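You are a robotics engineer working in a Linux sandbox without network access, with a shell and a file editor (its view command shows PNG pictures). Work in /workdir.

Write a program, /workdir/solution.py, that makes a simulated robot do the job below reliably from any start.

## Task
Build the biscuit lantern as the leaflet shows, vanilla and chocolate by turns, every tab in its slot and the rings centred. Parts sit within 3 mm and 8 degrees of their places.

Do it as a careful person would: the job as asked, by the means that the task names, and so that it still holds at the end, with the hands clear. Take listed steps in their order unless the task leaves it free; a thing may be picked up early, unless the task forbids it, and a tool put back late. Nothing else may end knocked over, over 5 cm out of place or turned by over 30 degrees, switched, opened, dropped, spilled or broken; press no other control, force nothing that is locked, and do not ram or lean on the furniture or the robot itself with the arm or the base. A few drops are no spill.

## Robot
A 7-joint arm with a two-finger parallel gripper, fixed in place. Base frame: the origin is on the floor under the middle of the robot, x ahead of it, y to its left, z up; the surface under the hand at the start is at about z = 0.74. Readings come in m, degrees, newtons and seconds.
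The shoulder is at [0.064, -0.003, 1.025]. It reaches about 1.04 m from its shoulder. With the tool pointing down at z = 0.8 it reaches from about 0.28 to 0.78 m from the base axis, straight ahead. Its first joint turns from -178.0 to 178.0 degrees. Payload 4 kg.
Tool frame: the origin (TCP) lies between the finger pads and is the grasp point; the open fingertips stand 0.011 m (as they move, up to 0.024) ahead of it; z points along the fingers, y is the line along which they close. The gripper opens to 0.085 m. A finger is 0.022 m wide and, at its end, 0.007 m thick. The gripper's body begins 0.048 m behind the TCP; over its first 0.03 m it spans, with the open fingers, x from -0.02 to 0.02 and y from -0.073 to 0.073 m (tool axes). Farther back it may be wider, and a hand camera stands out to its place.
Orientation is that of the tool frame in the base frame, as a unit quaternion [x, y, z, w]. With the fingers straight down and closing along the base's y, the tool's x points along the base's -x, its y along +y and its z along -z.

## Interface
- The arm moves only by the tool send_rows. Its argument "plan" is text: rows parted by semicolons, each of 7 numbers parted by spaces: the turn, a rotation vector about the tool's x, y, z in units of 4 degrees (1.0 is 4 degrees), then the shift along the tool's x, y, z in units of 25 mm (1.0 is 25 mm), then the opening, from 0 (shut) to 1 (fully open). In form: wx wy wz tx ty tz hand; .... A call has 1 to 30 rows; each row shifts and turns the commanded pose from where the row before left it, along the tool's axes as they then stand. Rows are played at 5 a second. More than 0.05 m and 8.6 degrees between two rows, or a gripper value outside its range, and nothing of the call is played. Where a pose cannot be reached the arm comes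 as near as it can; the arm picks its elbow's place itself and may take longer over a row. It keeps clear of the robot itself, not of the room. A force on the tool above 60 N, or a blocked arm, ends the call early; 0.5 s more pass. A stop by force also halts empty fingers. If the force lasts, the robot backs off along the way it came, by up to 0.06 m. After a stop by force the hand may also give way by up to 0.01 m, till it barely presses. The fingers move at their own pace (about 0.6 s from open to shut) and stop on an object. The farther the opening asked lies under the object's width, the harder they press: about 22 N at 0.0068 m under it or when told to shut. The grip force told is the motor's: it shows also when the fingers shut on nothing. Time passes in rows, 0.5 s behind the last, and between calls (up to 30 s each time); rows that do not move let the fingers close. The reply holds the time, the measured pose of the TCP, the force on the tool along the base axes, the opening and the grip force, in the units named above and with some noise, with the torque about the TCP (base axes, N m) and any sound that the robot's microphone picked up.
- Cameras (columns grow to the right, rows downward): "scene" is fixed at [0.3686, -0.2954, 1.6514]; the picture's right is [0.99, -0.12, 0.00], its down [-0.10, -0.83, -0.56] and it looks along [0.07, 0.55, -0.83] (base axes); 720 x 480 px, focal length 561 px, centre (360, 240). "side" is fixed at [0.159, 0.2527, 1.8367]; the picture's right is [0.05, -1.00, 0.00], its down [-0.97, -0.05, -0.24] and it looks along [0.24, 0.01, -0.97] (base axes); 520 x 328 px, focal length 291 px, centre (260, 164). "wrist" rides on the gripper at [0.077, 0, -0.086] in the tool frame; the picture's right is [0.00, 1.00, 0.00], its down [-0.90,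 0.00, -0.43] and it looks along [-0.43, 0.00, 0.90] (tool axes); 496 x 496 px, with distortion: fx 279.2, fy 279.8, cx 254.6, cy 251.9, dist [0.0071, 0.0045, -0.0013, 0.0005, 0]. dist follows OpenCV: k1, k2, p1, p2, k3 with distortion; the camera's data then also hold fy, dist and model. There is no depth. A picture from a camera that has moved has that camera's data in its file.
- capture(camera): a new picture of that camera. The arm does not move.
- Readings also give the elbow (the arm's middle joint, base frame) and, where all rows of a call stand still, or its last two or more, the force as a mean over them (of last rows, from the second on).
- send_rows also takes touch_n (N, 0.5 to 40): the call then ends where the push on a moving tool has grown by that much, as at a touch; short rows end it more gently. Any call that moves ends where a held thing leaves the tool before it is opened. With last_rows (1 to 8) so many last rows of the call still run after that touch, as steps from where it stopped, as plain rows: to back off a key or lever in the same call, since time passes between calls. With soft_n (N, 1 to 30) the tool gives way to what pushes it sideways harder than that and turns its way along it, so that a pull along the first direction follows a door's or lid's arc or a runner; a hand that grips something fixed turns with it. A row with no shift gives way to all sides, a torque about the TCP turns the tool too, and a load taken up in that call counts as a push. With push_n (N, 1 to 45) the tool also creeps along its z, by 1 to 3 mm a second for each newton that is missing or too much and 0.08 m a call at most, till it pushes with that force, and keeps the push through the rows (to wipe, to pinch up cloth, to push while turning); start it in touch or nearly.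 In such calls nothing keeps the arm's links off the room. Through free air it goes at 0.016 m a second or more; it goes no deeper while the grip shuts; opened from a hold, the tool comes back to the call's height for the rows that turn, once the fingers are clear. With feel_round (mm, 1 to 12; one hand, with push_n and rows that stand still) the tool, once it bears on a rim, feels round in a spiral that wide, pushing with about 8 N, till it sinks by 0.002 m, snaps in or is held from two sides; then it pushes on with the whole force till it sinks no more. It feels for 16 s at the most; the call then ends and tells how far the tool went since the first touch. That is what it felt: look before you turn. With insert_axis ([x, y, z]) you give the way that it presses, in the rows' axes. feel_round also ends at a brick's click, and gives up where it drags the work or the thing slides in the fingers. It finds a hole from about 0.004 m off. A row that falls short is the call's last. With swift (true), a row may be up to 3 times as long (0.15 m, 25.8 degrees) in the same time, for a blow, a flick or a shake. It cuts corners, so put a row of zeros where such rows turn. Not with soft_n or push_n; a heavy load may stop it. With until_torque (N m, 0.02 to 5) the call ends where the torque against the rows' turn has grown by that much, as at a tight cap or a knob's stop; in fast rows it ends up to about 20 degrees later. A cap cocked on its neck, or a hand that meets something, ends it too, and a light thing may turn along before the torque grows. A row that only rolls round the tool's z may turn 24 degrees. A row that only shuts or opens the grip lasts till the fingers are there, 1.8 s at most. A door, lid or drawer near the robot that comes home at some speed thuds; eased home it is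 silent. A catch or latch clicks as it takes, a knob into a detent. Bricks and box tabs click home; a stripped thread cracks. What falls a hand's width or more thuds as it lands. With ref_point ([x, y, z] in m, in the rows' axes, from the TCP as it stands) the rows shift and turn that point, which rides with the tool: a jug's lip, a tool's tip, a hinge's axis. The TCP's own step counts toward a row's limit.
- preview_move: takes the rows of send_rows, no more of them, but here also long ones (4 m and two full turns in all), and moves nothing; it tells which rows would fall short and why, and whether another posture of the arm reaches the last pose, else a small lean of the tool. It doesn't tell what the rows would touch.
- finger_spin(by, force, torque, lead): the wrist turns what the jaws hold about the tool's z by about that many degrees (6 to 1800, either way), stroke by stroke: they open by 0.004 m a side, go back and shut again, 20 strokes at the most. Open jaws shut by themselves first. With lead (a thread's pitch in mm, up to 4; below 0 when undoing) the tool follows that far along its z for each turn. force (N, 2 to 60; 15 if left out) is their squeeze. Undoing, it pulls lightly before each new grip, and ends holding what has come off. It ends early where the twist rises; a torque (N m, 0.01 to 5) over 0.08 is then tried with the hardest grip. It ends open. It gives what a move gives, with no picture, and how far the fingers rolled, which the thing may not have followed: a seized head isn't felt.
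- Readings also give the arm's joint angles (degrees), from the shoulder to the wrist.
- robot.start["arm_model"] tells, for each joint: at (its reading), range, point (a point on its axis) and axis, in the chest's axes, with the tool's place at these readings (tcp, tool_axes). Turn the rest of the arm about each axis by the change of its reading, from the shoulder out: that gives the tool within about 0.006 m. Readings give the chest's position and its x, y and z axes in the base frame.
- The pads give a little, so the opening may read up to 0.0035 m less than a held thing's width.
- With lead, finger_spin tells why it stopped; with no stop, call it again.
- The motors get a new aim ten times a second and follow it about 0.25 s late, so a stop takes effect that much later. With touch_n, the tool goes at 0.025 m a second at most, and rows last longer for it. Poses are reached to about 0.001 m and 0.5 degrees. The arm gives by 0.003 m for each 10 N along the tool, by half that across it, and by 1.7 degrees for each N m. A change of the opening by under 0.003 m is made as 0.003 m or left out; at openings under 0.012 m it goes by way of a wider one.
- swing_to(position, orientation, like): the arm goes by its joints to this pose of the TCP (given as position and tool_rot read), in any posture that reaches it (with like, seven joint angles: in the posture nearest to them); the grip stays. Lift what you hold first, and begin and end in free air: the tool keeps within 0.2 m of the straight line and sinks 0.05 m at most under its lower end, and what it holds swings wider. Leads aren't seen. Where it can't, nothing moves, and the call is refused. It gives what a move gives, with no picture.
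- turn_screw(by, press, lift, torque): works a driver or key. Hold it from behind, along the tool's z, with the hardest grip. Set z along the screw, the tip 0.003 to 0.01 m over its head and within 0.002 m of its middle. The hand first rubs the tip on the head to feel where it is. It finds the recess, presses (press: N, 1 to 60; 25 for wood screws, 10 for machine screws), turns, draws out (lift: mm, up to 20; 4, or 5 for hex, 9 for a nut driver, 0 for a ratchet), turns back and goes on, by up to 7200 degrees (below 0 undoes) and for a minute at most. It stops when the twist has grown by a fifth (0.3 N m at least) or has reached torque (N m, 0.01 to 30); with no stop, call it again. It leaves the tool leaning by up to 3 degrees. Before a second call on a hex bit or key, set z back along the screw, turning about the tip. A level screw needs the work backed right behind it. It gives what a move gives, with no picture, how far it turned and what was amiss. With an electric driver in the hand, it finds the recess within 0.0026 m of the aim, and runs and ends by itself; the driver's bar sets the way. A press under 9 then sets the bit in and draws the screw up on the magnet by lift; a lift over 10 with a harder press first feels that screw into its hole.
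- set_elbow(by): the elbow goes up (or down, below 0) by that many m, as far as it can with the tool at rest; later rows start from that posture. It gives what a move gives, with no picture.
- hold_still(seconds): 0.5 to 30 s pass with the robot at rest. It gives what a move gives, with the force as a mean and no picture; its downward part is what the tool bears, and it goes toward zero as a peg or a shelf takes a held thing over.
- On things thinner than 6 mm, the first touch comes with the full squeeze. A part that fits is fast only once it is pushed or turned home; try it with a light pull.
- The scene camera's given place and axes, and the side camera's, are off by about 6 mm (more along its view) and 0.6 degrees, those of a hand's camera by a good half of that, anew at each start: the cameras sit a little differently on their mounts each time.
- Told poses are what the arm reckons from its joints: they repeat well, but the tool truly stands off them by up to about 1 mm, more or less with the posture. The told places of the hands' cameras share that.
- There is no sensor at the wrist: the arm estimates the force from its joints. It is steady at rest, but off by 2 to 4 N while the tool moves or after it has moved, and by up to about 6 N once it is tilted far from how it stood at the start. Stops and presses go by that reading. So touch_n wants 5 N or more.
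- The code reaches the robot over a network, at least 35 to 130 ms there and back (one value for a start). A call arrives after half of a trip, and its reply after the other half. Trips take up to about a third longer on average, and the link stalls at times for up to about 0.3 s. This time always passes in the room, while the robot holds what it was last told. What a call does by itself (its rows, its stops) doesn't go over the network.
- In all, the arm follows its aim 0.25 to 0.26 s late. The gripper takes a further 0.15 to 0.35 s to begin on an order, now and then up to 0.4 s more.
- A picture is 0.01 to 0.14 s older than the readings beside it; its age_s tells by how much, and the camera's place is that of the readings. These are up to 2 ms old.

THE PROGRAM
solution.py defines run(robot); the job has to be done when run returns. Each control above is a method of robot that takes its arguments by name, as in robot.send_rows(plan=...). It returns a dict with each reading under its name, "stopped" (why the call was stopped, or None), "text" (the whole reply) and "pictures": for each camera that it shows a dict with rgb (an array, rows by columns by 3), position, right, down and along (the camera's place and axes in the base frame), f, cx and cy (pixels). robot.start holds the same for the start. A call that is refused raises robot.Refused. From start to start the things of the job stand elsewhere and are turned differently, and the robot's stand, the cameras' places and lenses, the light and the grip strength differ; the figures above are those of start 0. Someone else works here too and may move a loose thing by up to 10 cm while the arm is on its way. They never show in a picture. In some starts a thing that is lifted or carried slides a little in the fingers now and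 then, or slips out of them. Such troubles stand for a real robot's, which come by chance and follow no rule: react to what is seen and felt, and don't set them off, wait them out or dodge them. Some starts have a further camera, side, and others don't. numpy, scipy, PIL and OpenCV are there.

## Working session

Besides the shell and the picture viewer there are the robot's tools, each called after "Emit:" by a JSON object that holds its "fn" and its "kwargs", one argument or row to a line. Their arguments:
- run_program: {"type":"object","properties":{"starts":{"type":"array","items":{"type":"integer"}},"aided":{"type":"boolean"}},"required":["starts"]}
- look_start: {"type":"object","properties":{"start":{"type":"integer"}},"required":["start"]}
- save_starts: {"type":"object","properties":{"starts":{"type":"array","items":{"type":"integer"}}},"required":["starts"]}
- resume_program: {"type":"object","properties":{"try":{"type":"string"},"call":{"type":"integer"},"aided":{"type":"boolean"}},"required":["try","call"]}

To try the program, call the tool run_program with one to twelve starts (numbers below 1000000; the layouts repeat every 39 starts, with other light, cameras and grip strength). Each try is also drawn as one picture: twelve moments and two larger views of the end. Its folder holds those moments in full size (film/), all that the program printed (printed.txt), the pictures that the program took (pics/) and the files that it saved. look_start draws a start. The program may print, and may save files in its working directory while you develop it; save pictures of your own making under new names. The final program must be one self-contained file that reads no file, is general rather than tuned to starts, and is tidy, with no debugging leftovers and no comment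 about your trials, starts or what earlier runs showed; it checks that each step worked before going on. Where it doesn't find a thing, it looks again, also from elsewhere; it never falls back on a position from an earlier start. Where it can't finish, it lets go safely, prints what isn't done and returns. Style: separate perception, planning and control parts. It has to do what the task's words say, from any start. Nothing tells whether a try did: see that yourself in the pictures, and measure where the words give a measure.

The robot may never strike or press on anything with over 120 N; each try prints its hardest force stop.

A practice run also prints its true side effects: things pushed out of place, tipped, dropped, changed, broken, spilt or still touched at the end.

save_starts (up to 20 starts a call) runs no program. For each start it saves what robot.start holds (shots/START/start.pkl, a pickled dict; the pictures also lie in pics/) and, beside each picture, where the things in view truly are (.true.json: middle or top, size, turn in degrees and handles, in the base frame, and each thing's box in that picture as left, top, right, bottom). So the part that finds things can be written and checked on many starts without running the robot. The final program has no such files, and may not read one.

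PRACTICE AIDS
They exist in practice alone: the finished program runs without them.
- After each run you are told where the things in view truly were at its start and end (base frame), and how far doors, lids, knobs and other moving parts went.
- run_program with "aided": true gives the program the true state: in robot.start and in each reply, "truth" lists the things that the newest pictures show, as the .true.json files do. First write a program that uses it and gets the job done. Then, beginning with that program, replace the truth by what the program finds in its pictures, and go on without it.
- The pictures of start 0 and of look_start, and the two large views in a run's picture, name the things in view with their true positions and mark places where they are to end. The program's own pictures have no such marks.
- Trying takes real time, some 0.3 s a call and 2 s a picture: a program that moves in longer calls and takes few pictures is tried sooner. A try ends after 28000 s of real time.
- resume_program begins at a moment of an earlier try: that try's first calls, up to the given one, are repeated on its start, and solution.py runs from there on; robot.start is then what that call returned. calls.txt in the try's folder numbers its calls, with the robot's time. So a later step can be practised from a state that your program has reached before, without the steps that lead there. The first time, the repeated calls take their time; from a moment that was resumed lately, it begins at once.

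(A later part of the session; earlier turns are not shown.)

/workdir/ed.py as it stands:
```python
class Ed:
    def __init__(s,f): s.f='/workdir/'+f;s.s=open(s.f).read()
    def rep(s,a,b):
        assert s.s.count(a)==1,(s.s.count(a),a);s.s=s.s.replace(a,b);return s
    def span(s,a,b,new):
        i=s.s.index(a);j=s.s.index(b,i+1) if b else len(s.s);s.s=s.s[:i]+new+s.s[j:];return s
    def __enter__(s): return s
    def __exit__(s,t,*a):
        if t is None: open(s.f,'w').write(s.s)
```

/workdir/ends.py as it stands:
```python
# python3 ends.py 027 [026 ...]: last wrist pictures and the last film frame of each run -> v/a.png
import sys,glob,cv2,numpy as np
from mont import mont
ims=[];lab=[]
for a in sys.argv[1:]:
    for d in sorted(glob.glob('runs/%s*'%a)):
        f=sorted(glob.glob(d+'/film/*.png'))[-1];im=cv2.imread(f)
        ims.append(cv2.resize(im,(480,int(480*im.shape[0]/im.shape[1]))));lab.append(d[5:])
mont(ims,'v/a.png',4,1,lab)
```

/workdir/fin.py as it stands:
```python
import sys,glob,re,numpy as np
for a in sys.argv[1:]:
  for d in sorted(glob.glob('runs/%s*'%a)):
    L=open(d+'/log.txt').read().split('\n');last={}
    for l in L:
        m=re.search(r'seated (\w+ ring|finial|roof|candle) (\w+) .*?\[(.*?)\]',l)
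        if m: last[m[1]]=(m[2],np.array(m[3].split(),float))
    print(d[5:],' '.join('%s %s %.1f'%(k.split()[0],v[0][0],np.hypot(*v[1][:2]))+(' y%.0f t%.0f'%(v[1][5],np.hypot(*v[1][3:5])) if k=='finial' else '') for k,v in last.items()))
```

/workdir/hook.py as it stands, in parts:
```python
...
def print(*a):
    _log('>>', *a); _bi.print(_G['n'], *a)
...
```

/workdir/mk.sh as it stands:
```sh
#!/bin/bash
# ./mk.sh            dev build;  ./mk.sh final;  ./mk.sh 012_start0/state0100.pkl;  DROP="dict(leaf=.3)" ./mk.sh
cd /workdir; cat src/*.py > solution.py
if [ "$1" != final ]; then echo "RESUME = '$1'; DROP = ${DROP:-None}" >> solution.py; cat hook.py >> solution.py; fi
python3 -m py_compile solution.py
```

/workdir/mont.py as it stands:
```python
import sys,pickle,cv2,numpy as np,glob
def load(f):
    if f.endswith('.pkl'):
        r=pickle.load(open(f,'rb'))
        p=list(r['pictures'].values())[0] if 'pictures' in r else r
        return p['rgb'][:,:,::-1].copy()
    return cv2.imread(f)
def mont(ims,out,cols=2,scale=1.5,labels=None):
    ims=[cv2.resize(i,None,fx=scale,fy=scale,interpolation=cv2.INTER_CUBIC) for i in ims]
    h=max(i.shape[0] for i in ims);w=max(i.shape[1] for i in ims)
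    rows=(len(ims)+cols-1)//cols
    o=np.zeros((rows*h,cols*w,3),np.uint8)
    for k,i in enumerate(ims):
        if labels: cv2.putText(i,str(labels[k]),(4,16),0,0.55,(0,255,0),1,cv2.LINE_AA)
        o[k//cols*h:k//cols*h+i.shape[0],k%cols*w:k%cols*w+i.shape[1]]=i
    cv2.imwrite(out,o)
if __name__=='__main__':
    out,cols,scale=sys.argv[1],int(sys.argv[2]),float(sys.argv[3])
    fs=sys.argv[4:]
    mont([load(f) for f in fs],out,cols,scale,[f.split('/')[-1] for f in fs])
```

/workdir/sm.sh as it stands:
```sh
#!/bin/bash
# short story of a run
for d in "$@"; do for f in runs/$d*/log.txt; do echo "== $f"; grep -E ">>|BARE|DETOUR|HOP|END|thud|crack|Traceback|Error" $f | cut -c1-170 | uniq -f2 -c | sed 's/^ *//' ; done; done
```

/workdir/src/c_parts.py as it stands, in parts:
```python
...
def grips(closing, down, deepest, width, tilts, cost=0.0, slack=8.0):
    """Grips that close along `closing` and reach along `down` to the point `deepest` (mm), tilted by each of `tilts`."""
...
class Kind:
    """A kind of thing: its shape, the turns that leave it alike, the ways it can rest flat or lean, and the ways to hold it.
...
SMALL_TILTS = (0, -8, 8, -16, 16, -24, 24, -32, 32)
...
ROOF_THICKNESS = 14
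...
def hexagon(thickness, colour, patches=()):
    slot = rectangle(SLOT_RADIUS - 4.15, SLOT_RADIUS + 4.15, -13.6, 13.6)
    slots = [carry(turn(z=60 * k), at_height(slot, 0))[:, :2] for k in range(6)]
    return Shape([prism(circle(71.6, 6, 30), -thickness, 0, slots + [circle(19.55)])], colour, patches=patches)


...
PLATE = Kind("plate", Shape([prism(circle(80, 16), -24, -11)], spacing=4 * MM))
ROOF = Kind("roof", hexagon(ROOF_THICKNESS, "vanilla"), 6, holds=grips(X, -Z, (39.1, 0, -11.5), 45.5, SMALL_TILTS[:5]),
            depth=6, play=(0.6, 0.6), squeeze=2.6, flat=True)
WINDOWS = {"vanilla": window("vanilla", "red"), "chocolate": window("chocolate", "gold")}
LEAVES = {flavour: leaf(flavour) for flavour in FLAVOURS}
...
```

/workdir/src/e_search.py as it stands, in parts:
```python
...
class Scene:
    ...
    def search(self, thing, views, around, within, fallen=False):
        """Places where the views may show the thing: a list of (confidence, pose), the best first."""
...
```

Emit:
{"fn": "run_program", "kwargs": {
  "starts": [86,95,97,98,100,101,102,105],
  "aided": true
}}

```text
start 86: the program ran to its end; ended at 1364 s after 944 calls; force stops 0; side effects: none; picture: runs/028_start86/film.png
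truly, at the start (base frame, m): vanilla window biscuit middle [0.633, 0.237, 0.799], turned -47.0 degrees; chocolate leaf biscuit middle [0.535, 0.144, 0.775], turned -47.0 degrees; chocolate window biscuit middle [0.585, 0.192, 0.799], turned -47.0 degrees; vanilla leaf biscuit middle [0.491, 0.103, 0.775], turned -47.0 degrees; vanilla window biscuit middle [0.691, 0.175, 0.799], turned -47.0 degrees; chocolate leaf biscuit middle [0.593, 0.083, 0.775], turned -47.0 degrees; chocolate window biscuit middle [0.644, 0.131, 0.799], turned -47.0 degrees; vanilla leaf biscuit middle [0.549, 0.041, 0.775], turned -47.0 degrees; vanilla window biscuit middle [0.749, 0.114, 0.799], turned -47.0 degrees; chocolate leaf biscuit middle [0.651, 0.021, 0.775], turned -47.0 degrees; chocolate window biscuit middle [0.702, 0.069, 0.799], turned -47.0 degrees; vanilla leaf biscuit middle [0.608, -0.02, 0.775], turned -47.0 degrees; battery candle middle [0.451, 0.054, 0.774], turned -53.0 degrees; roof biscuit middle [0.176, 0.344, 0.757], turned -54.0 degrees; largest ring biscuit middle [0.333, 0.521, 0.755], turned -44.0 degrees; large ring biscuit middle [0.271, 0.617, 0.755], turned 124.0 degrees
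truly, at the end (base frame, m): vanilla window biscuit middle [0.404, 0.263, 0.801], turned -45.0 degrees; chocolate leaf biscuit middle [0.426, 0.343, 0.871], turned 14.0 degrees; chocolate window biscuit middle [0.451, 0.25, 0.801], turned -165.0 degrees; vanilla leaf biscuit middle [0.451, 0.251, 0.871], turned -165.0 degrees; vanilla window biscuit middle [0.485, 0.285, 0.801], turned -105.0 degrees; chocolate leaf biscuit middle [0.405, 0.263, 0.871], turned -45.0 degrees; chocolate window biscuit middle [0.473, 0.331, 0.801], turned 135.0 degrees; vanilla leaf biscuit middle [0.473, 0.33, 0.871], turned -46.0 degrees; vanilla window biscuit middle [0.426, 0.344, 0.801], turned -165.0 degrees; chocolate leaf biscuit middle [0.485, 0.284, 0.871], turned -105.0 degrees; chocolate window biscuit middle [0.392, 0.309, 0.801], turned 75.0 degrees; vanilla leaf biscuit middle [0.393, 0.31, 0.871], turned 75.0 degrees; battery candle middle [0.439, 0.297, 0.776], turned -108.0 degrees; roof biscuit middle [0.438, 0.297, 0.851], turned 75.0 degrees; largest ring biscuit middle [0.438, 0.297, 0.863], turned -113.0 degrees; large ring biscuit middle [0.438, 0.296, 0.874], turned 180.0 degrees
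583 Trying again: the smallest ring was not where it was seen.

start 95: the program ran to its end; ended at 1412 s after 922 calls; force stops 0; side effects: none; picture: runs/028_start95/film.png
truly, at the start (base frame, m): vanilla window biscuit middle [0.588, 0.344, 0.799], turned -42.0 degrees; chocolate leaf biscuit middle [0.497, 0.243, 0.775], turned -42.0 degrees; chocolate window biscuit middle [0.544, 0.295, 0.799], turned -42.0 degrees; vanilla leaf biscuit middle [0.457, 0.199, 0.775], turned -42.0 degrees; vanilla window biscuit middle [0.651, 0.287, 0.799], turned -42.0 degrees; chocolate leaf biscuit middle [0.56, 0.186, 0.775], turned -42.0 degrees; chocolate window biscuit middle [0.607, 0.238, 0.799], turned -42.0 degrees; vanilla leaf biscuit middle [0.52, 0.142, 0.775], turned -42.0 degrees; vanilla window biscuit middle [0.714, 0.23, 0.799], turned -42.0 degrees; chocolate leaf biscuit middle [0.624, 0.13, 0.775], turned -42.0 degrees; chocolate window biscuit middle [0.67, 0.182, 0.799], turned -42.0 degrees; vanilla leaf biscuit middle [0.583, 0.085, 0.775], turned -42.0 degrees; battery candle middle [0.465, 0.083, 0.774], turned 129.0 degrees; roof biscuit middle [0.164, 0.438, 0.757], turned 9.0 degrees; largest ring biscuit middle [0.328, 0.625, 0.755], turned -145.0 degrees; large ring biscuit middle [0.268, 0.735, 0.755], turned -5.0 degrees
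truly, at the end (base frame, m): vanilla window biscuit middle [0.369, 0.369, 0.801], turned -46.0 degrees; chocolate leaf biscuit middle [0.369, 0.37, 0.871], turned -45.0 degrees; chocolate window biscuit middle [0.416, 0.357, 0.801], turned -165.0 degrees; vanilla leaf biscuit middle [0.415, 0.357, 0.871], turned -165.0 degrees; vanilla window biscuit middle [0.45, 0.391, 0.801], turned -105.0 degrees; chocolate leaf biscuit middle [0.392, 0.45, 0.871], turned 15.0 degrees; chocolate window biscuit middle [0.437, 0.437, 0.801], turned 135.0 degrees; vanilla leaf biscuit middle [0.437, 0.438, 0.871], turned -45.0 degrees; vanilla window biscuit middle [0.391, 0.449, 0.801], turned -165.0 degrees; chocolate leaf biscuit middle [0.45, 0.392, 0.871], turned -105.0 degrees; chocolate window biscuit middle [0.356, 0.416, 0.801], turned -106.0 degrees; vanilla leaf biscuit middle [0.357, 0.416, 0.871], turned 75.0 degrees; battery candle middle [0.403, 0.404, 0.776], turned -163.0 degrees; roof biscuit middle [0.403, 0.404, 0.851], turned -105.0 degrees; largest ring biscuit middle [0.403, 0.403, 0.863], turned 45.0 degrees; large ring biscuit middle [0.404, 0.403, 0.874], turned 0.0 degrees

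start 97: the program ran to its end; ended at 1375 s after 924 calls; force stops 0; side effects: none; picture: runs/028_start97/film.png
truly, at the start (base frame, m): vanilla window biscuit middle [0.53, -0.305, 0.799], turned -90.0 degrees; chocolate leaf biscuit middle [0.395, -0.305, 0.775], turned -90.0 degrees; chocolate window biscuit middle [0.465, -0.305, 0.799], turned -90.0 degrees; vanilla leaf biscuit middle [0.335, -0.305, 0.775], turned -90.0 degrees; vanilla window biscuit middle [0.53, -0.39, 0.799], turned -90.0 degrees; chocolate leaf biscuit middle [0.395, -0.39, 0.775], turned -90.0 degrees; chocolate window biscuit middle [0.465, -0.39, 0.799], turned -90.0 degrees; vanilla leaf biscuit middle [0.335, -0.39, 0.775], turned -90.0 degrees; vanilla window biscuit middle [0.53, -0.475, 0.799], turned -90.0 degrees; chocolate leaf biscuit middle [0.395, -0.475, 0.775], turned -90.0 degrees; chocolate window biscuit middle [0.465, -0.475, 0.799], turned -90.0 degrees; vanilla leaf biscuit middle [0.335, -0.475, 0.775], turned -90.0 degrees; battery candle middle [0.27, -0.309, 0.774], turned 176.0 degrees; roof biscuit middle [0.276, 0.105, 0.757], turned -64.0 degrees; largest ring biscuit middle [0.516, 0.109, 0.755], turned 49.0 degrees; large ring biscuit middle [0.496, 0.23, 0.755], turned 25.0 degrees
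truly, at the end (base frame, m): vanilla window biscuit middle [0.372, -0.1, 0.801], turned -90.0 degrees; chocolate leaf biscuit middle [0.373, -0.1, 0.871], turned -90.0 degrees; chocolate window biscuit middle [0.396, -0.142, 0.801], turned -30.0 degrees; vanilla leaf biscuit middle [0.397, -0.141, 0.871], turned -30.0 degrees; vanilla window biscuit middle [0.444, -0.142, 0.801], turned 30.0 degrees; chocolate leaf biscuit middle [0.445, -0.142, 0.871], turned -150.0 degrees; chocolate window biscuit middle [0.469, -0.1, 0.801], turned -90.0 degrees; vanilla leaf biscuit middle [0.469, -0.099, 0.871], turned 89.0 degrees; vanilla window biscuit middle [0.444, -0.058, 0.801], turned -30.0 degrees; chocolate leaf biscuit middle [0.445, -0.058, 0.871], turned 150.0 degrees; chocolate window biscuit middle [0.396, -0.058, 0.801], turned 30.0 degrees; vanilla leaf biscuit middle [0.397, -0.058, 0.871], turned 30.0 degrees; battery candle middle [0.42, -0.099, 0.776], turned -174.0 degrees; roof biscuit middle [0.421, -0.1, 0.851], turned 150.0 degrees; largest ring biscuit middle [0.421, -0.1, 0.863], turned 113.0 degrees; large ring biscuit middle [0.421, -0.1, 0.874], turned 112.0 degrees
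349 Trying again: the roof slipped out of the fingers.

start 98: the program ran to its end; ended at 1370 s after 961 calls; force stops 0; side effects: none; picture: runs/028_start98/film.png
truly, at the start (base frame, m): vanilla window biscuit middle [0.519, -0.237, 0.799], turned -95.0 degrees; chocolate leaf biscuit middle [0.384, -0.226, 0.775], turned -95.0 degrees; chocolate window biscuit middle [0.454, -0.232, 0.799], turned -95.0 degrees; vanilla leaf biscuit middle [0.324, -0.222, 0.775], turned -95.0 degrees; vanilla window biscuit middle [0.512, -0.322, 0.799], turned -95.0 degrees; chocolate leaf biscuit middle [0.377, -0.311, 0.775], turned -95.0 degrees; chocolate window biscuit middle [0.447, -0.317, 0.799], turned -95.0 degrees; vanilla leaf biscuit middle [0.318, -0.306, 0.775], turned -95.0 degrees; vanilla window biscuit middle [0.505, -0.406, 0.799], turned -95.0 degrees; chocolate leaf biscuit middle [0.371, -0.396, 0.775], turned -95.0 degrees; chocolate window biscuit middle [0.441, -0.401, 0.799], turned -95.0 degrees; vanilla leaf biscuit middle [0.311, -0.391, 0.775], turned -95.0 degrees; battery candle middle [0.235, -0.398, 0.774], turned 81.0 degrees; roof biscuit middle [0.316, 0.173, 0.757], turned -97.0 degrees; largest ring biscuit middle [0.493, 0.164, 0.755], turned 176.0 degrees; large ring biscuit middle [0.567, 0.276, 0.755], turned -103.0 degrees
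truly, at the end (base frame, m): vanilla window biscuit middle [0.372, -0.05, 0.801], turned -90.0 degrees; chocolate leaf biscuit middle [0.371, -0.05, 0.871], turned -91.0 degrees; chocolate window biscuit middle [0.396, -0.091, 0.801], turned 150.0 degrees; vanilla leaf biscuit middle [0.395, -0.008, 0.871], turned 30.0 degrees; vanilla window biscuit middle [0.444, -0.092, 0.801], turned -150.0 degrees; chocolate leaf biscuit middle [0.444, -0.092, 0.871], turned -150.0 degrees; chocolate window biscuit middle [0.467, -0.05, 0.801], turned 90.0 degrees; vanilla leaf biscuit middle [0.396, -0.091, 0.871], turned 149.0 degrees; vanilla window biscuit middle [0.444, -0.008, 0.801], turned -30.0 degrees; chocolate leaf biscuit middle [0.444, -0.008, 0.871], turned -30.0 degrees; chocolate window biscuit middle [0.396, -0.009, 0.801], turned 30.0 degrees; vanilla leaf biscuit middle [0.468, -0.051, 0.871], turned -90.0 degrees; battery candle middle [0.42, -0.05, 0.776], turned -131.0 degrees; roof biscuit middle [0.42, -0.05, 0.851], turned 90.0 degrees; largest ring biscuit middle [0.42, -0.051, 0.863], turned 135.0 degrees; large ring biscuit middle [0.42, -0.05, 0.874], turned -90.0 degrees

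start 100: the program ran to its end; ended at 1397 s after 958 calls; force stops 0; side effects: none; picture: runs/028_start100/film.png
truly, at the start (base frame, m): vanilla window biscuit middle [0.585, -0.245, 0.799], turned -91.0 degrees; chocolate leaf biscuit middle [0.45, -0.243, 0.775], turned -91.0 degrees; chocolate window biscuit middle [0.52, -0.244, 0.799], turned -91.0 degrees; vanilla leaf biscuit middle [0.39, -0.242, 0.775], turned -91.0 degrees; vanilla window biscuit middle [0.584, -0.33, 0.799], turned -91.0 degrees; chocolate leaf biscuit middle [0.449, -0.328, 0.775], turned -91.0 degrees; chocolate window biscuit middle [0.519, -0.329, 0.799], turned -91.0 degrees; vanilla leaf biscuit middle [0.389, -0.327, 0.775], turned -91.0 degrees; vanilla window biscuit middle [0.582, -0.415, 0.799], turned -91.0 degrees; chocolate leaf biscuit middle [0.447, -0.413, 0.775], turned -91.0 degrees; chocolate window biscuit middle [0.517, -0.414, 0.799], turned -91.0 degrees; vanilla leaf biscuit middle [0.387, -0.412, 0.775], turned -91.0 degrees; battery candle middle [0.303, -0.286, 0.774], turned -9.0 degrees; roof biscuit middle [0.362, 0.129, 0.757], turned 87.0 degrees; largest ring biscuit middle [0.567, 0.12, 0.755], turned -68.0 degrees; large ring biscuit middle [0.573, 0.278, 0.755], turned -156.0 degrees
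truly, at the end (base frame, m): vanilla window biscuit middle [0.422, -0.05, 0.801], turned -90.0 degrees; chocolate leaf biscuit middle [0.422, -0.051, 0.871], turned -90.0 degrees; chocolate window biscuit middle [0.446, -0.091, 0.801], turned 150.0 degrees; vanilla leaf biscuit middle [0.518, -0.051, 0.871], turned -90.0 degrees; vanilla window biscuit middle [0.494, -0.091, 0.801], turned -150.0 degrees; chocolate leaf biscuit middle [0.493, -0.093, 0.871], turned -151.0 degrees; chocolate window biscuit middle [0.518, -0.05, 0.801], turned -90.0 degrees; vanilla leaf biscuit middle [0.446, -0.092, 0.871], turned -30.0 degrees; vanilla window biscuit middle [0.493, -0.008, 0.801], turned -30.0 degrees; chocolate leaf biscuit middle [0.494, -0.009, 0.871], turned 150.0 degrees; chocolate window biscuit middle [0.446, -0.009, 0.801], turned 30.0 degrees; vanilla leaf biscuit middle [0.447, -0.009, 0.871], turned -150.0 degrees; battery candle middle [0.471, -0.05, 0.776], turned -12.0 degrees; roof biscuit middle [0.47, -0.051, 0.851], turned -30.0 degrees; largest ring biscuit middle [0.47, -0.051, 0.863], turned -158.0 degrees; large ring biscuit middle [0.47, -0.051, 0.874], turned -112.0 degrees

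start 101: the program ran to its end; ended at 1341 s after 918 calls; force stops 0; side effects: none; picture: runs/028_start101/film.png
truly, at the start (base frame, m): vanilla window biscuit middle [0.648, 0.37, 0.799], turned -44.0 degrees; chocolate leaf biscuit middle [0.554, 0.273, 0.775], turned -44.0 degrees; chocolate window biscuit middle [0.603, 0.323, 0.799], turned -44.0 degrees; vanilla leaf biscuit middle [0.512, 0.231, 0.775], turned -44.0 degrees; vanilla window biscuit middle [0.709, 0.31, 0.799], turned -44.0 degrees; chocolate leaf biscuit middle [0.614, 0.214, 0.775], turned -44.0 degrees; chocolate window biscuit middle [0.664, 0.264, 0.799], turned -44.0 degrees; vanilla leaf biscuit middle [0.572, 0.171, 0.775], turned -44.0 degrees; vanilla window biscuit middle [0.77, 0.251, 0.799], turned -44.0 degrees; chocolate leaf biscuit middle [0.675, 0.154, 0.775], turned -44.0 degrees; chocolate window biscuit middle [0.724, 0.204, 0.799], turned -44.0 degrees; vanilla leaf biscuit middle [0.633, 0.111, 0.775], turned -44.0 degrees; battery candle middle [0.472, 0.215, 0.774], turned -149.0 degrees; roof biscuit middle [0.189, 0.492, 0.757], turned -159.0 degrees; largest ring biscuit middle [0.332, 0.638, 0.755], turned -8.0 degrees; large ring biscuit middle [0.292, 0.815, 0.752], turned -44.0 degrees
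truly, at the end (base frame, m): vanilla window biscuit middle [0.404, 0.404, 0.801], turned 135.0 degrees; chocolate leaf biscuit middle [0.405, 0.404, 0.871], turned -46.0 degrees; chocolate window biscuit middle [0.452, 0.392, 0.801], turned -165.0 degrees; vanilla leaf biscuit middle [0.451, 0.392, 0.871], turned -165.0 degrees; vanilla window biscuit middle [0.485, 0.426, 0.801], turned 75.0 degrees; chocolate leaf biscuit middle [0.484, 0.426, 0.871], turned -105.0 degrees; chocolate window biscuit middle [0.473, 0.473, 0.801], turned 135.0 degrees; vanilla leaf biscuit middle [0.472, 0.472, 0.871], turned -45.0 degrees; vanilla window biscuit middle [0.427, 0.485, 0.801], turned 15.0 degrees; chocolate leaf biscuit middle [0.426, 0.485, 0.871], turned 15.0 degrees; chocolate window biscuit middle [0.392, 0.451, 0.801], turned -105.0 degrees; vanilla leaf biscuit middle [0.392, 0.451, 0.871], turned 75.0 degrees; battery candle middle [0.439, 0.438, 0.776], turned -139.0 degrees; roof biscuit middle [0.438, 0.438, 0.851], turned 75.0 degrees; largest ring biscuit middle [0.439, 0.438, 0.863], turned 180.0 degrees; large ring biscuit middle [0.438, 0.439, 0.874], turned 1.0 degrees
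47 Trying again: the candle was not where it was seen.

start 102: the program ran to its end; ended at 1302 s after 913 calls; force stops 0; side effects: none; picture: runs/028_start102/film.png
truly, at the start (base frame, m): vanilla window biscuit middle [0.543, 0.336, 0.799], turned -45.0 degrees; chocolate leaf biscuit middle [0.449, 0.239, 0.775], turned -45.0 degrees; chocolate window biscuit middle [0.498, 0.289, 0.799], turned -45.0 degrees; vanilla leaf biscuit middle [0.407, 0.197, 0.775], turned -45.0 degrees; vanilla window biscuit middle [0.604, 0.276, 0.799], turned -45.0 degrees; chocolate leaf biscuit middle [0.509, 0.18, 0.775], turned -45.0 degrees; chocolate window biscuit middle [0.558, 0.23, 0.799], turned -45.0 degrees; vanilla leaf biscuit middle [0.467, 0.137, 0.775], turned -45.0 degrees; vanilla window biscuit middle [0.665, 0.216, 0.799], turned -45.0 degrees; chocolate leaf biscuit middle [0.57, 0.12, 0.775], turned -45.0 degrees; chocolate window biscuit middle [0.619, 0.17, 0.799], turned -45.0 degrees; vanilla leaf biscuit middle [0.528, 0.077, 0.775], turned -45.0 degrees; battery candle middle [0.37, 0.122, 0.774], turned -165.0 degrees; roof biscuit middle [0.129, 0.472, 0.757], turned -58.0 degrees; largest ring biscuit middle [0.267, 0.606, 0.755], turned -161.0 degrees; large ring biscuit middle [0.185, 0.756, 0.754], turned -109.0 degrees
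truly, at the end (base frame, m): vanilla window biscuit middle [0.298, 0.369, 0.801], turned -45.0 degrees; chocolate leaf biscuit middle [0.298, 0.369, 0.871], turned -45.0 degrees; chocolate window biscuit middle [0.286, 0.415, 0.801], turned -105.0 degrees; vanilla leaf biscuit middle [0.345, 0.357, 0.871], turned 15.0 degrees; vanilla window biscuit middle [0.379, 0.39, 0.801], turned -105.0 degrees; chocolate leaf biscuit middle [0.319, 0.449, 0.871], turned 16.0 degrees; chocolate window biscuit middle [0.344, 0.357, 0.801], turned -165.0 degrees; vanilla leaf biscuit middle [0.366, 0.437, 0.871], turned -45.0 degrees; vanilla window biscuit middle [0.32, 0.449, 0.801], turned -165.0 degrees; chocolate leaf biscuit middle [0.379, 0.391, 0.871], turned -105.0 degrees; chocolate window biscuit middle [0.367, 0.437, 0.801], turned 135.0 degrees; vanilla leaf biscuit middle [0.286, 0.415, 0.871], turned 75.0 degrees; battery candle middle [0.333, 0.402, 0.776], turned -103.0 degrees; roof biscuit middle [0.332, 0.403, 0.851], turned -45.0 degrees; largest ring biscuit middle [0.332, 0.403, 0.863], turned 136.0 degrees; large ring biscuit middle [0.331, 0.403, 0.874], turned 135.0 degrees

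start 105: the program ran to its end; ended at 1333 s after 901 calls; force stops 0; side effects: none; picture: runs/028_start105/film.png
truly, at the start (base frame, m): vanilla window biscuit middle [0.617, 0.263, 0.799], turned -42.0 degrees; chocolate leaf biscuit middle [0.527, 0.162, 0.775], turned -42.0 degrees; chocolate window biscuit middle [0.573, 0.214, 0.799], turned -42.0 degrees; vanilla leaf biscuit middle [0.487, 0.118, 0.775], turned -42.0 degrees; vanilla window biscuit middle [0.68, 0.206, 0.799], turned -42.0 degrees; chocolate leaf biscuit middle [0.59, 0.106, 0.775], turned -42.0 degrees; chocolate window biscuit middle [0.637, 0.158, 0.799], turned -42.0 degrees; vanilla leaf biscuit middle [0.55, 0.061, 0.775], turned -42.0 degrees; vanilla window biscuit middle [0.743, 0.15, 0.799], turned -42.0 degrees; chocolate leaf biscuit middle [0.653, 0.049, 0.775], turned -42.0 degrees; chocolate window biscuit middle [0.7, 0.101, 0.799], turned -42.0 degrees; vanilla leaf biscuit middle [0.613, 0.004, 0.775], turned -42.0 degrees; battery candle middle [0.406, 0.071, 0.774], turned 163.0 degrees; roof biscuit middle [0.168, 0.371, 0.757], turned 101.0 degrees; largest ring biscuit middle [0.315, 0.523, 0.755], turned -33.0 degrees; large ring biscuit middle [0.209, 0.654, 0.755], turned -45.0 degrees
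truly, at the end (base frame, m): vanilla window biscuit middle [0.369, 0.299, 0.801], turned -45.0 degrees; chocolate leaf biscuit middle [0.449, 0.32, 0.871], turned -106.0 degrees; chocolate window biscuit middle [0.415, 0.286, 0.801], turned -165.0 degrees; vanilla leaf biscuit middle [0.414, 0.287, 0.871], turned 15.0 degrees; vanilla window biscuit middle [0.449, 0.32, 0.801], turned -105.0 degrees; chocolate leaf biscuit middle [0.368, 0.299, 0.871], turned -46.0 degrees; chocolate window biscuit middle [0.437, 0.366, 0.801], turned 135.0 degrees; vanilla leaf biscuit middle [0.436, 0.367, 0.871], turned -45.0 degrees; vanilla window biscuit middle [0.391, 0.379, 0.801], turned -165.0 degrees; chocolate leaf biscuit middle [0.39, 0.379, 0.871], turned 15.0 degrees; chocolate window biscuit middle [0.356, 0.345, 0.801], turned 75.0 degrees; vanilla leaf biscuit middle [0.356, 0.345, 0.871], turned 75.0 degrees; battery candle middle [0.403, 0.331, 0.776], turned -81.0 degrees; roof biscuit middle [0.402, 0.333, 0.851], turned 135.0 degrees; largest ring biscuit middle [0.402, 0.333, 0.863], turned 90.0 degrees; large ring biscuit middle [0.402, 0.332, 0.874], turned -113.0 degrees
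```

```bash
cd /workdir && ./sm.sh 028 && python3 fin.py 028 && python3 ends.py 028 && grep -B12 -A12 "slipped" runs/028_start97/log.txt | cut -c1-260; grep -A8 "STEP 0" runs/028_start101/log.txt | cut -c1-200
```

```text
== runs/028_start100/log.txt
1 958 1397 END real 2322 cpu 90 rss 405
== runs/028_start101/log.txt
1  47  116 >> Trying again: the candle was not where it was seen.
1 918 1341 END real 2251 cpu 100 rss 407
== runs/028_start102/log.txt
1 913 1302 END real 2275 cpu 84 rss 407
== runs/028_start105/log.txt
1 901 1333 END real 2325 cpu 89 rss 407
== runs/028_start86/log.txt
1 583  855 >> Trying again: the smallest ring was not where it was seen.
1 944 1364 END real 2293 cpu 96 rss 406
== runs/028_start95/log.txt
1 922 1412 END real 2308 cpu 95 rss 409
== runs/028_start97/log.txt
1 349  541 >> Trying again: the roof slipped out of the fingers.
1 924 1375 END real 2381 cpu 95 rss 406
== runs/028_start98/log.txt
1 961 1370 END real 2393 cpu 88 rss 406
028_start100 candle T 1.0 roof T 0.7 largest T 0.2 large T 0.4 middle T 0.3 small T 0.3 smallest T 0.4 finial T 0.6 y-0 t0
028_start101 candle T 0.4 roof T 0.8 largest T 0.4 large T 0.2 middle T 0.4 small T 0.1 smallest T 0.3 finial T 0.5 y0 t0
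028_start102 candle T 0.7 roof T 0.4 largest T 0.5 large T 0.5 middle T 0.6 small T 0.5 smallest T 0.0 finial T 0.1 y0 t0
028_start105 candle T 1.0 roof T 0.3 largest T 0.3 large T 0.3 middle T 0.0 small T 0.5 smallest T 0.1 finial T 0.5 y0 t0
028_start86 candle T 0.8 roof T 0.3 largest T 0.0 large T 0.8 middle T 0.1 small T 0.8 smallest T 0.5 finial T 0.3 y0 t0
028_start95 candle T 1.0 roof T 0.6 largest T 0.3 large T 0.5 middle T 0.8 small T 0.4 smallest T 0.6 finial T 0.9 y0 t0
028_start97 candle T 0.9 roof T 0.6 largest T 0.3 large T 0.5 middle T 0.2 small T 0.6 smallest T 0.2 finial T 1.1 y-0 t0
028_start98 candle T 0.2 roof T 0.4 largest T 0.5 large T 0.3 middle T 0.3 small T 1.2 smallest T 0.4 finial T 0.3 y1 t0
316  493  seated chocolate window True 0.83/0.83 0.86/0.85 [-0.7 0.0 0.1 -0.0 -0.0 0.2] T[ 0.1 -0.2 -0.2] y0 t0
316  493 ==== STEP 7 roof
316  493 CHOOSE roof [275.3 105.1 764.3] y26.4 t0.0 w46 cost 1.3 lean 16/16 [127  14  32  15] [116 -18  49 -46]  0.5s
319  504  track True 0.92/0.93 0.92/0.92 0.91/0.92 0.92/0.93 [(0.76, 0.92)] [-0.3 -0.6 -0.5 0.0 0.0 0.1] T[-0.6 -0.6 -0.3] y-29 t0
321  505  track True 0.83/0.82 0.82/0.80 0.82/0.80 0.89/0.89 [(0.72, 0.89)] [0.1 0.0 0.4 0.0 0.0 0.1] T[-0.6 -0.5  0.2] y-29 t0
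322  506  settle [0.2 0.3 0.5 0.1 -0.2 -0.1]
323  510  feel True [0.1 0.0 0.0 -0.0 0.3 0.1]
327  515    stop send_rows stopped in row 1: the held thing left the tool; the commanded pose is now t [-0.9, 0.7, 0.9] 0.0477 0.1
343  533  pinch 8 47.9>48.8/0.7 46.6>46.7/1.2 46.4>46.7/0.4 46.0>46.7/2.6/m2.5 45.8>46.4/2.6/m3.2
344  536    load 45.6/0.1
347  539    steady 0.08 45.8>45.6
348  539  held 0.22/0.22 [1.8 0.1 -0.5 0.2 -4.1 0.4] dent 0.4 0.6s T[ 2.6  5.3 42.3] y25 t0
349  541 >> Trying again: the roof slipped out of the fingers.
349  541 == look over
353  557  swing True [  25.     1.9   -7.6  129.     0.5   49.1 -112.6] [  32.58    1.74   -0.    129.25   -0.     49.01 -112.58]
356  563  find roof 3 [(0.77, '[273.1 100.9 763.7] y30.8 t0.0'), (0.77, '[273.1 100.9 763.7] y-29.2 t0.0')]  T[-0.9 -0.1 -0.3] y30 t0 3.0s
356  563  recall 0.77 [273.1 100.9 763.7] y-29.2 t0.0
361  578  follow True 0.82/0.83 [-0.0 0.0 -0.0 0.0 0.0 -0.0] T?
361  578  seated candle True 0.86/0.86 0.86/0.78 [-0.4 -0.8 -0.0 0.0 0.0 0.0] T[-0.3 -0.2 -1.3] y-6 t0
361  578  seated vanilla window True 0.82/0.83 0.84/0.83 [0.2 0.5 0.5 0.0 -0.0 -0.1] T[ 0.2 -0.4  0.1] y-0 t0
361  578  seated vanilla window True 0.93/0.92 0.95/0.94 [-0.0 -0.8 0.5 0.0 0.0 0.3] T[-0.4 -0.3  0.1] y0 t0
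361  578  seated vanilla window True 0.82/0.80 0.84/0.82 [-0.2 -0.7 0.3 0.0 -0.0 0.1] T[ 1.   0.2 -0.1] y0 t0
361  578  seated chocolate window True 0.88/0.87 0.91/0.88 [-0.3 -0.9 0.2 -0.0 0.0 0.2] T[-0.2 -0.6 -0.2] y0 t0
361  578  seated chocolate window True 0.77/0.74 0.80/0.78 [-0.4 -0.9 0.2 -0.0 -0.0 -0.1] T[-0.4  0.5 -0.2] y-0 t0
361  578  seated chocolate window True 0.83/0.70 0.92/0.91 [-0.5 0.0 1.1 -0.2 0.0 -0.1] T[0.3 0.  0.7] y-0 t0
 42   80 ==== STEP 0 candle
 42   80 CHOOSE candle [472.8 214.9 748.9] y138.2 t0.0 w36 cost 1.1 lean 0/0 [101   0  37  -9] [75  0 53 -4]  3.3s
 45  114  track True 0.82/0.81 0.83/0.79 0.84/0.80 0.83/0.82 [(0.78, 0.83)] [0.3 -0.8 0.6 -0.0 0.0 -0.4] T[ 1.2  0.7 -1. ] y2 t0
 47  116  track False 0.43/0.34 0.43/0.34 0.43/0.34 0.06/0.07 [(0.0, 0.06)] [0.0 0.0 0.0 0.0 0.0 0.0] T[-36.8  35.7  -1. ] y-0 t0
 47  116 >> Trying again: the candle was not where it was seen.
 47  116 == again 0 candle
 54  134  find candle 3 [(0.73, '[510.2 180.5 749. ] y175.3 t0.0'), (0.18, '[274.3 178.5 757.6] y-2.0 t90.0')]  T[ 0.2  0.5 -1.4] y7 t0 5.3s
 54  134 CHOOSE candle [510.2 180.5 749. ] y175.3 t0.0 w36 cost 1.2 lean 0/0 [97  0 40 18] [75  0 53 -4]  3.2s
 57  149  track True 0.86/0.84 0.86/0.83 0.86/0.83 0.86/0.85 [(0.78, 0.86)] [-0.2 -0.8 0.5 -0.0 0.0 -3.3] T[ 0.5  1.3 -1. ] y4 t0
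```

View /workdir/v/a.png

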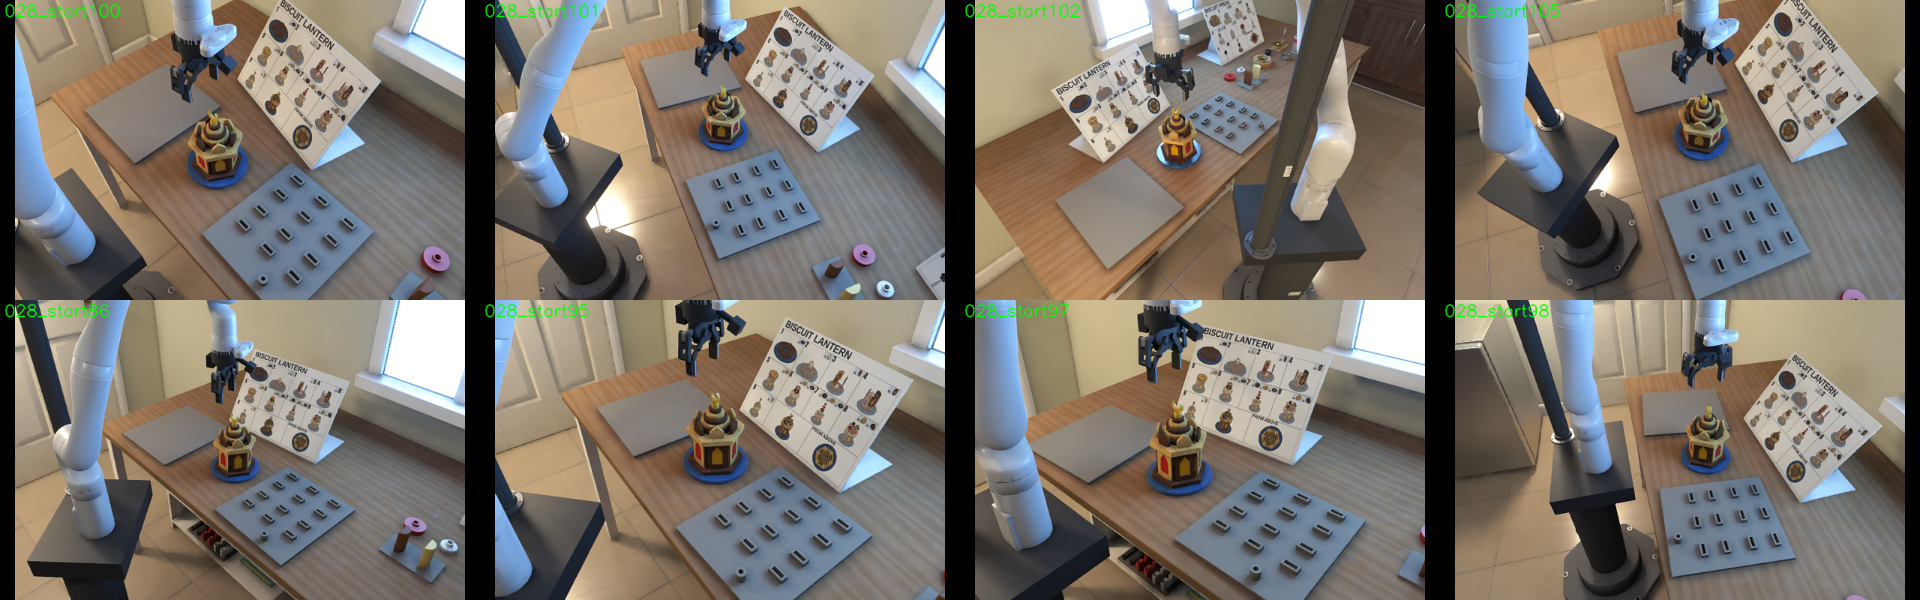

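```bash
cd /workdir && python3 - <<'E'
import glob,re
for d in sorted(glob.glob('runs/02[5678]*')):
    L=open(d+'/log.txt').read().split('\n');cur=False;o=[]
    for l in L:
        if 'CHOOSE' in l:
            cur='CHOOSE roof' in l
            if cur: o.append('| '+re.search(r'lean \S+',l)[0])
        if 'look over' in l: cur=False
        if cur:
            if ' pinch ' in l: o.append(l.split()[-1])
            if ' load ' in l: o.append('L'+l.split()[-1])
            if ' held ' in l and not any(x.startswith('[') for x in o[-2:]): o.append(re.search(r'\[.*?\]',l)[0])
            if 'feel' in l and 'left' in l: o.append('f'+l.split()[-1])
    print(d[5:],' '.join(o)[:210])
E
```

```text
025_start64 | lean 0/0 44.4>45.2/2.7 [0.4 1.1 0.9 -0.1 -0.2 0.2] f8.5 f0.3 [0.1 0.9 0.3 -0.3 0.1 0.2]
025_start65 | lean 0/0 43.6>44.7/3.5 L44.7/3.8 [-0.2 0.2 0.5 0.1 0.1 0.0] f9.3 f0.2 [-0.4 0.1 -0.0 -0.0 -0.1 0.0]
025_start69 
025_start70 
025_start72 | lean 0/0 44.8>45.1/3.0 [0.7 -0.2 0.1 -0.5 0.0 -0.1] f8.4 f0.5 [0.4 -0.6 0.1 -0.7 0.2 -0.1]
025_start74 | lean 0/0 43.6>45.1/3.5 [-0.3, -0.5, 0.9] L43.2/0.0 | lean 0/0 43.6>45.1/3.7 L45.1/3.5 [-0.4 -0.8 0.2 -0.3 -0.0 -0.3] f8.7 f0.9 [-0.3 -0.8 0.4 -0.7 -0.1 -0.3]
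025_start75 | lean 0/0 44.6>45.2/2.5 L45.2/3.0 [0.3 0.1 0.9 -0.7 -0.1 -0.5] f8.3 f0.3 [0.2 0.1 0.7 -0.5 -0.4 -0.5]
025_start76 | lean 0/0 44.4>45.1/2.4 [-0.3 1.3 0.5 0.9 -0.1 0.5] f8.0 f0.6 [-0.2 1.4 0.5 1.1 -0.3 0.4]
026_start39 | lean 0/0 44.4>45.1/3.1/m2.8 L45.1/2.3 [0.4 -0.9 -0.3 -0.0 -0.0 -0.3] f8.8 f0.3 [0.1 -0.6 -0.3 -0.3 -0.2 -0.3]
026_start42 | lean 0/0 44.4>45.2/3.6/m3.9 L45.2/4.4 [0.1 -0.8 0.3 -0.1 0.2 -0.4] f8.4 f1.2 [0.2 -0.8 0.2 -0.2 0.3 -0.3]
026_start50 | lean 0/0 44.4>45.2/2.9/m2.7 [-0.2 -1.6 -0.1 -0.4 0.1 0.4] f8.5 f0.1 [0.1 -1.4 -0.3 -0.6 0.1 0.5]
026_start64 | lean 0/0 44.4>45.2/3.2/m3.3 [-0.6 -1.0 -0.1 -0.0 0.0 -0.3] f8.8 L45.2/2.8 f0.4 [-1.0 -0.8 0.2 -0.1 0.3 -0.3]
026_start68 | lean 0/0 44.4>45.2/2.7/m2.6 [0.1 0.3 -0.4 -0.1 -0.0 -0.6] f8.7 f-0.1 [-0.1 0.2 -0.2 -0.1 -0.1 -0.6]
026_start69 | lean 0/0 44.8>45.2/2.9/m2.8 [-0.8 0.7 -0.3 0.4 -0.2 0.5] f8.7 f0.6 [-0.7 0.6 0.1 0.4 -0.1 0.6]
026_start70 | lean 0/0 44.2>45.4/2.6/m2.9 [0.1 -0.2 -0.4 -0.1 -0.2 -0.6] f8.6 f-0.4 [0.1 -0.3 -0.3 0.0 -0.1 -0.5]
026_start74 | lean 0/0 43.6>45.1/2.3/m3.2 [-0.1 -1.1 -0.1 -0.0 -0.2 -0.1] f9.2 L45.1/4.0 f-0.2 [-0.3 -1.2 -0.1 0.0 -0.3 -0.1]
027_start79 | lean 0/0 | lean 0/0 44.4>45.3/3.0/m2.7 [0.3 -0.8 0.0 -0.6 0.0 0.2] f8.8 f0.7 [-0.4 -0.9 0.3 -0.6 -0.1 0.2]
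027_start83 | lean 0/0 43.9>45.2/3.1 [-0.5 -0.6 0.3 -0.3 -0.2 -0.0] f9.0 f0.2 [-0.7 -0.3 0.4 -0.4 -0.5 -0.1]
027_start84 | lean 0/0 44.4>45.4/2.9/m2.8 [0.8 0.7 0.2 0.4 0.2 -0.2] f8.5 f0.3 [0.6 0.6 0.1 0.4 0.3 -0.1]
027_start85 | lean 0/0 44.2>45.2/2.5/m2.7 L45.2/2.1 [-0.1 0.2 -0.2 0.5 -0.2 0.4] f8.6 f0.0 [-0.1 0.2 0.2 0.5 -0.1 0.4]
027_start87 | lean 0/0 44.4>45.1/2.7/m2.6 [-0.2 -1.1 0.4 -0.4 -0.0 -0.2] f8.6 L45.1/2.2 [-0.3 -0.7 0.4 -0.2 0.1 -0.1] f0.5
027_start92 | lean 0/0 43.6>45.3/3.5/m3.5 [-0.1 0.7 0.3 0.2 0.0 -0.4] f9.0 f0.7 [-0.3 0.5 0.2 0.4 -0.1 -0.4]
027_start93 | lean 0/0 44.4>45.2/3.4/m3.1 [-0.0 0.3 0.1 -0.5 0.1 -0.3] f8.4 f0.7 [-0.5 -0.1 0.2 -0.5 0.3 -0.4]
027_start94 | lean 0/0 44.4>45.1/3.1/m3.1 L45.1/2.8 [-0.9 -0.3 0.1 0.1 -0.3 -0.1] f8.7 f-0.1 [-1.0 -0.4 0.3 -0.1 -0.6 -0.1]
028_start100 | lean 0/0 43.8>44.8/5.1 [-0.5 -0.3 0.2 0.0 -0.2 -0.4] f8.8 L44.8/5.0 [-0.4 -0.1 0.2 0.0 0.0 -0.3] f0.1
028_start101 | lean 0/0 44.4>45.2/3.6/m3.3 [0.2 -0.1 -0.3 0.2 -0.0 -0.1] f8.9 f0.5 [0.1 -0.2 -0.4 0.4 -0.2 -0.0]
028_start102 | lean 0/0 44.2>45.2/3.0/m3.1 [-1.0 -0.1 -0.4 -0.1 0.0 -0.4] f8.5 f0.3 [-0.8 -0.1 -0.5 -0.0 0.2 -0.3]
028_start105 | lean 0/0 44.8>45.1/2.9/m2.7 L45.1/2.3 [0.2 -0.1 0.2 0.5 -0.3 0.2] f8.5 f0.7 [0.2 0.1 0.5 0.4 -0.4 0.2]
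028_start86 | lean 0/0 44.4>45.2/3.0/m3.0 [0.4 -0.5 0.2 -0.3 0.1 -0.9] f9.0 f-0.7 [0.6 -0.7 0.0 -0.1 0.0 -0.8]
028_start95 | lean 0/0 44.2>45.3/2.7/m2.7 L45.3/2.1 [0.6 0.5 -0.4 0.2 -0.1 0.1] f8.7 f0.7 [0.6 0.9 -0.2 0.3 0.1 0.2]
028_start97 | lean 16/16 [-0.9, 0.7, 0.9] 45.8>46.4/2.6/m3.2 L45.6/0.1 [1.8 0.1 -0.5 0.2 -4.1 0.4] | lean 16/16 47.3>46.7/3.7/m3.8 L46.1/2.2 [-3.3 0.5 5.2 2.3 -9.9 3.7] f8.9 f-0.1 [0.1 -0.2 0.4 0.3 -0.3 -0.1]
028_start98 | lean 0/0 44.1>45.2/3.4 [0.1 -1.1 -0.4 -0.5 -0.2 -0.2] f9.5 f-0.3 [0.2 -1.1 -0.3 -0.6 -0.1 -0.1]
```

```bash
cd /workdir && cat > /tmp/e2.py <<'E'
from ed import Ed
with Ed('src/c_parts.py') as e:
    e.span('ROOF = Kind("roof"','WINDOWS = ','''ROOF_GRIPS = [grip for tilt in SMALL_TILTS[:5] for grip in grips(X, -Z, (39.1, 0, -11.5), 45.5, [tilt], abs(tilt) / 4)]
ROOF = Kind("roof", hexagon(ROOF_THICKNESS, "vanilla"), 6, holds=ROOF_GRIPS, depth=6, play=(0.6, 0.6), squeeze=2.6, flat=True)
''')
E
python3 - < /tmp/e2.py; cat > lint.py <<'E'
import ast,re,collections
src=open('solution.py').read();t=ast.parse(src)
for i,l in enumerate(src.split('\n'),1):
    if len(l)>130: print('long',i,len(l),l.strip()[:70])
uses=collections.Counter()
for n in ast.walk(t):
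    if isinstance(n,ast.Name) and isinstance(n.ctx,ast.Load): uses[n.id]+=1
    if isinstance(n,ast.Attribute) and isinstance(n.ctx,ast.Load): uses[n.attr]+=1
for n in ast.walk(t):
    if isinstance(n,(ast.FunctionDef,ast.ClassDef)) and not uses[n.name] and not n.name.startswith('__'): print('unused',n.name)
    if isinstance(n,ast.Name) and isinstance(n.ctx,ast.Store) and not uses[n.id] and n.id!='_': print('unused name',n.id,n.lineno)
    if isinstance(n,ast.Attribute) and isinstance(n.ctx,ast.Store) and not uses[n.attr]: print('unused attr',n.attr,n.lineno)
    if isinstance(n,ast.FunctionDef):
        loc={x.id for x in ast.walk(n) if isinstance(x,ast.Name) and isinstance(x.ctx,ast.Load)}
        for a in n.args.args:
            if a.arg not in loc and a.arg!='self': print('unused arg',n.name,a.arg)
        for x in ast.walk(n):
            if isinstance(x,ast.Name) and isinstance(x.ctx,ast.Store) and x.id not in loc and x.id!='_': print('unused local',n.name,x.id)
import builtins
defined=set(dir(builtins))|{n.id for n in ast.walk(t) if isinstance(n,ast.Name) and isinstance(n.ctx,ast.Store)}|{n.name for n in ast.walk(t) if isinstance(n,(ast.FunctionDef,ast.ClassDef,ast.ExceptHandler))}|{n.arg for n in ast.walk(t) if isinstance(n,ast.arg)}|{(a.asname or a.name) for n in ast.walk(t) if isinstance(n,(ast.Import,ast.ImportFrom)) for a in n.names}
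print('undefined',{n.id for n in ast.walk(t) if isinstance(n,ast.Name)}-defined)
print('nodoc',[n.name for c in [t]+[c for c in t.body if isinstance(c,ast.ClassDef)] for n in c.body if isinstance(n,(ast.FunctionDef,ast.ClassDef)) and not ast.get_docstring(n) and n.end_lineno-n.lineno>5 and n.name!='__init__'])
E
./mk.sh final && python3 lint.py; wc solution.py
```

```text
long 197 131 """A solid through (anticlockwise outline, height) pairs in mm, from t
long 423 131 holds += grips(X, Y, (0, 2.3, 9), 34, FREEING_TILTS, 4, slack=3) + gri
long 452 136 holds += grips(heading(roll), heading(roll + 90), (0, 2.5, 29.5), 32, 
long 1863 135 seen = [pose for view in arm.overviews() for confidence, pose in scene
long 1904 135 views = self.look_at(np.r_[spot[:2], np.clip(spot[2] - 0.05, scene.tab
long 2070 132 move.set_down, cost = self.planner.set_down(move.part, move.seat, inve
unused wrap
unused run
unused on_level
undefined set()
nodoc ['window', 'ring', 'finial', 'run', '_search', 'posture', '_rows', 'travel', 'take']
  2278  13396 111281 solution.py
```

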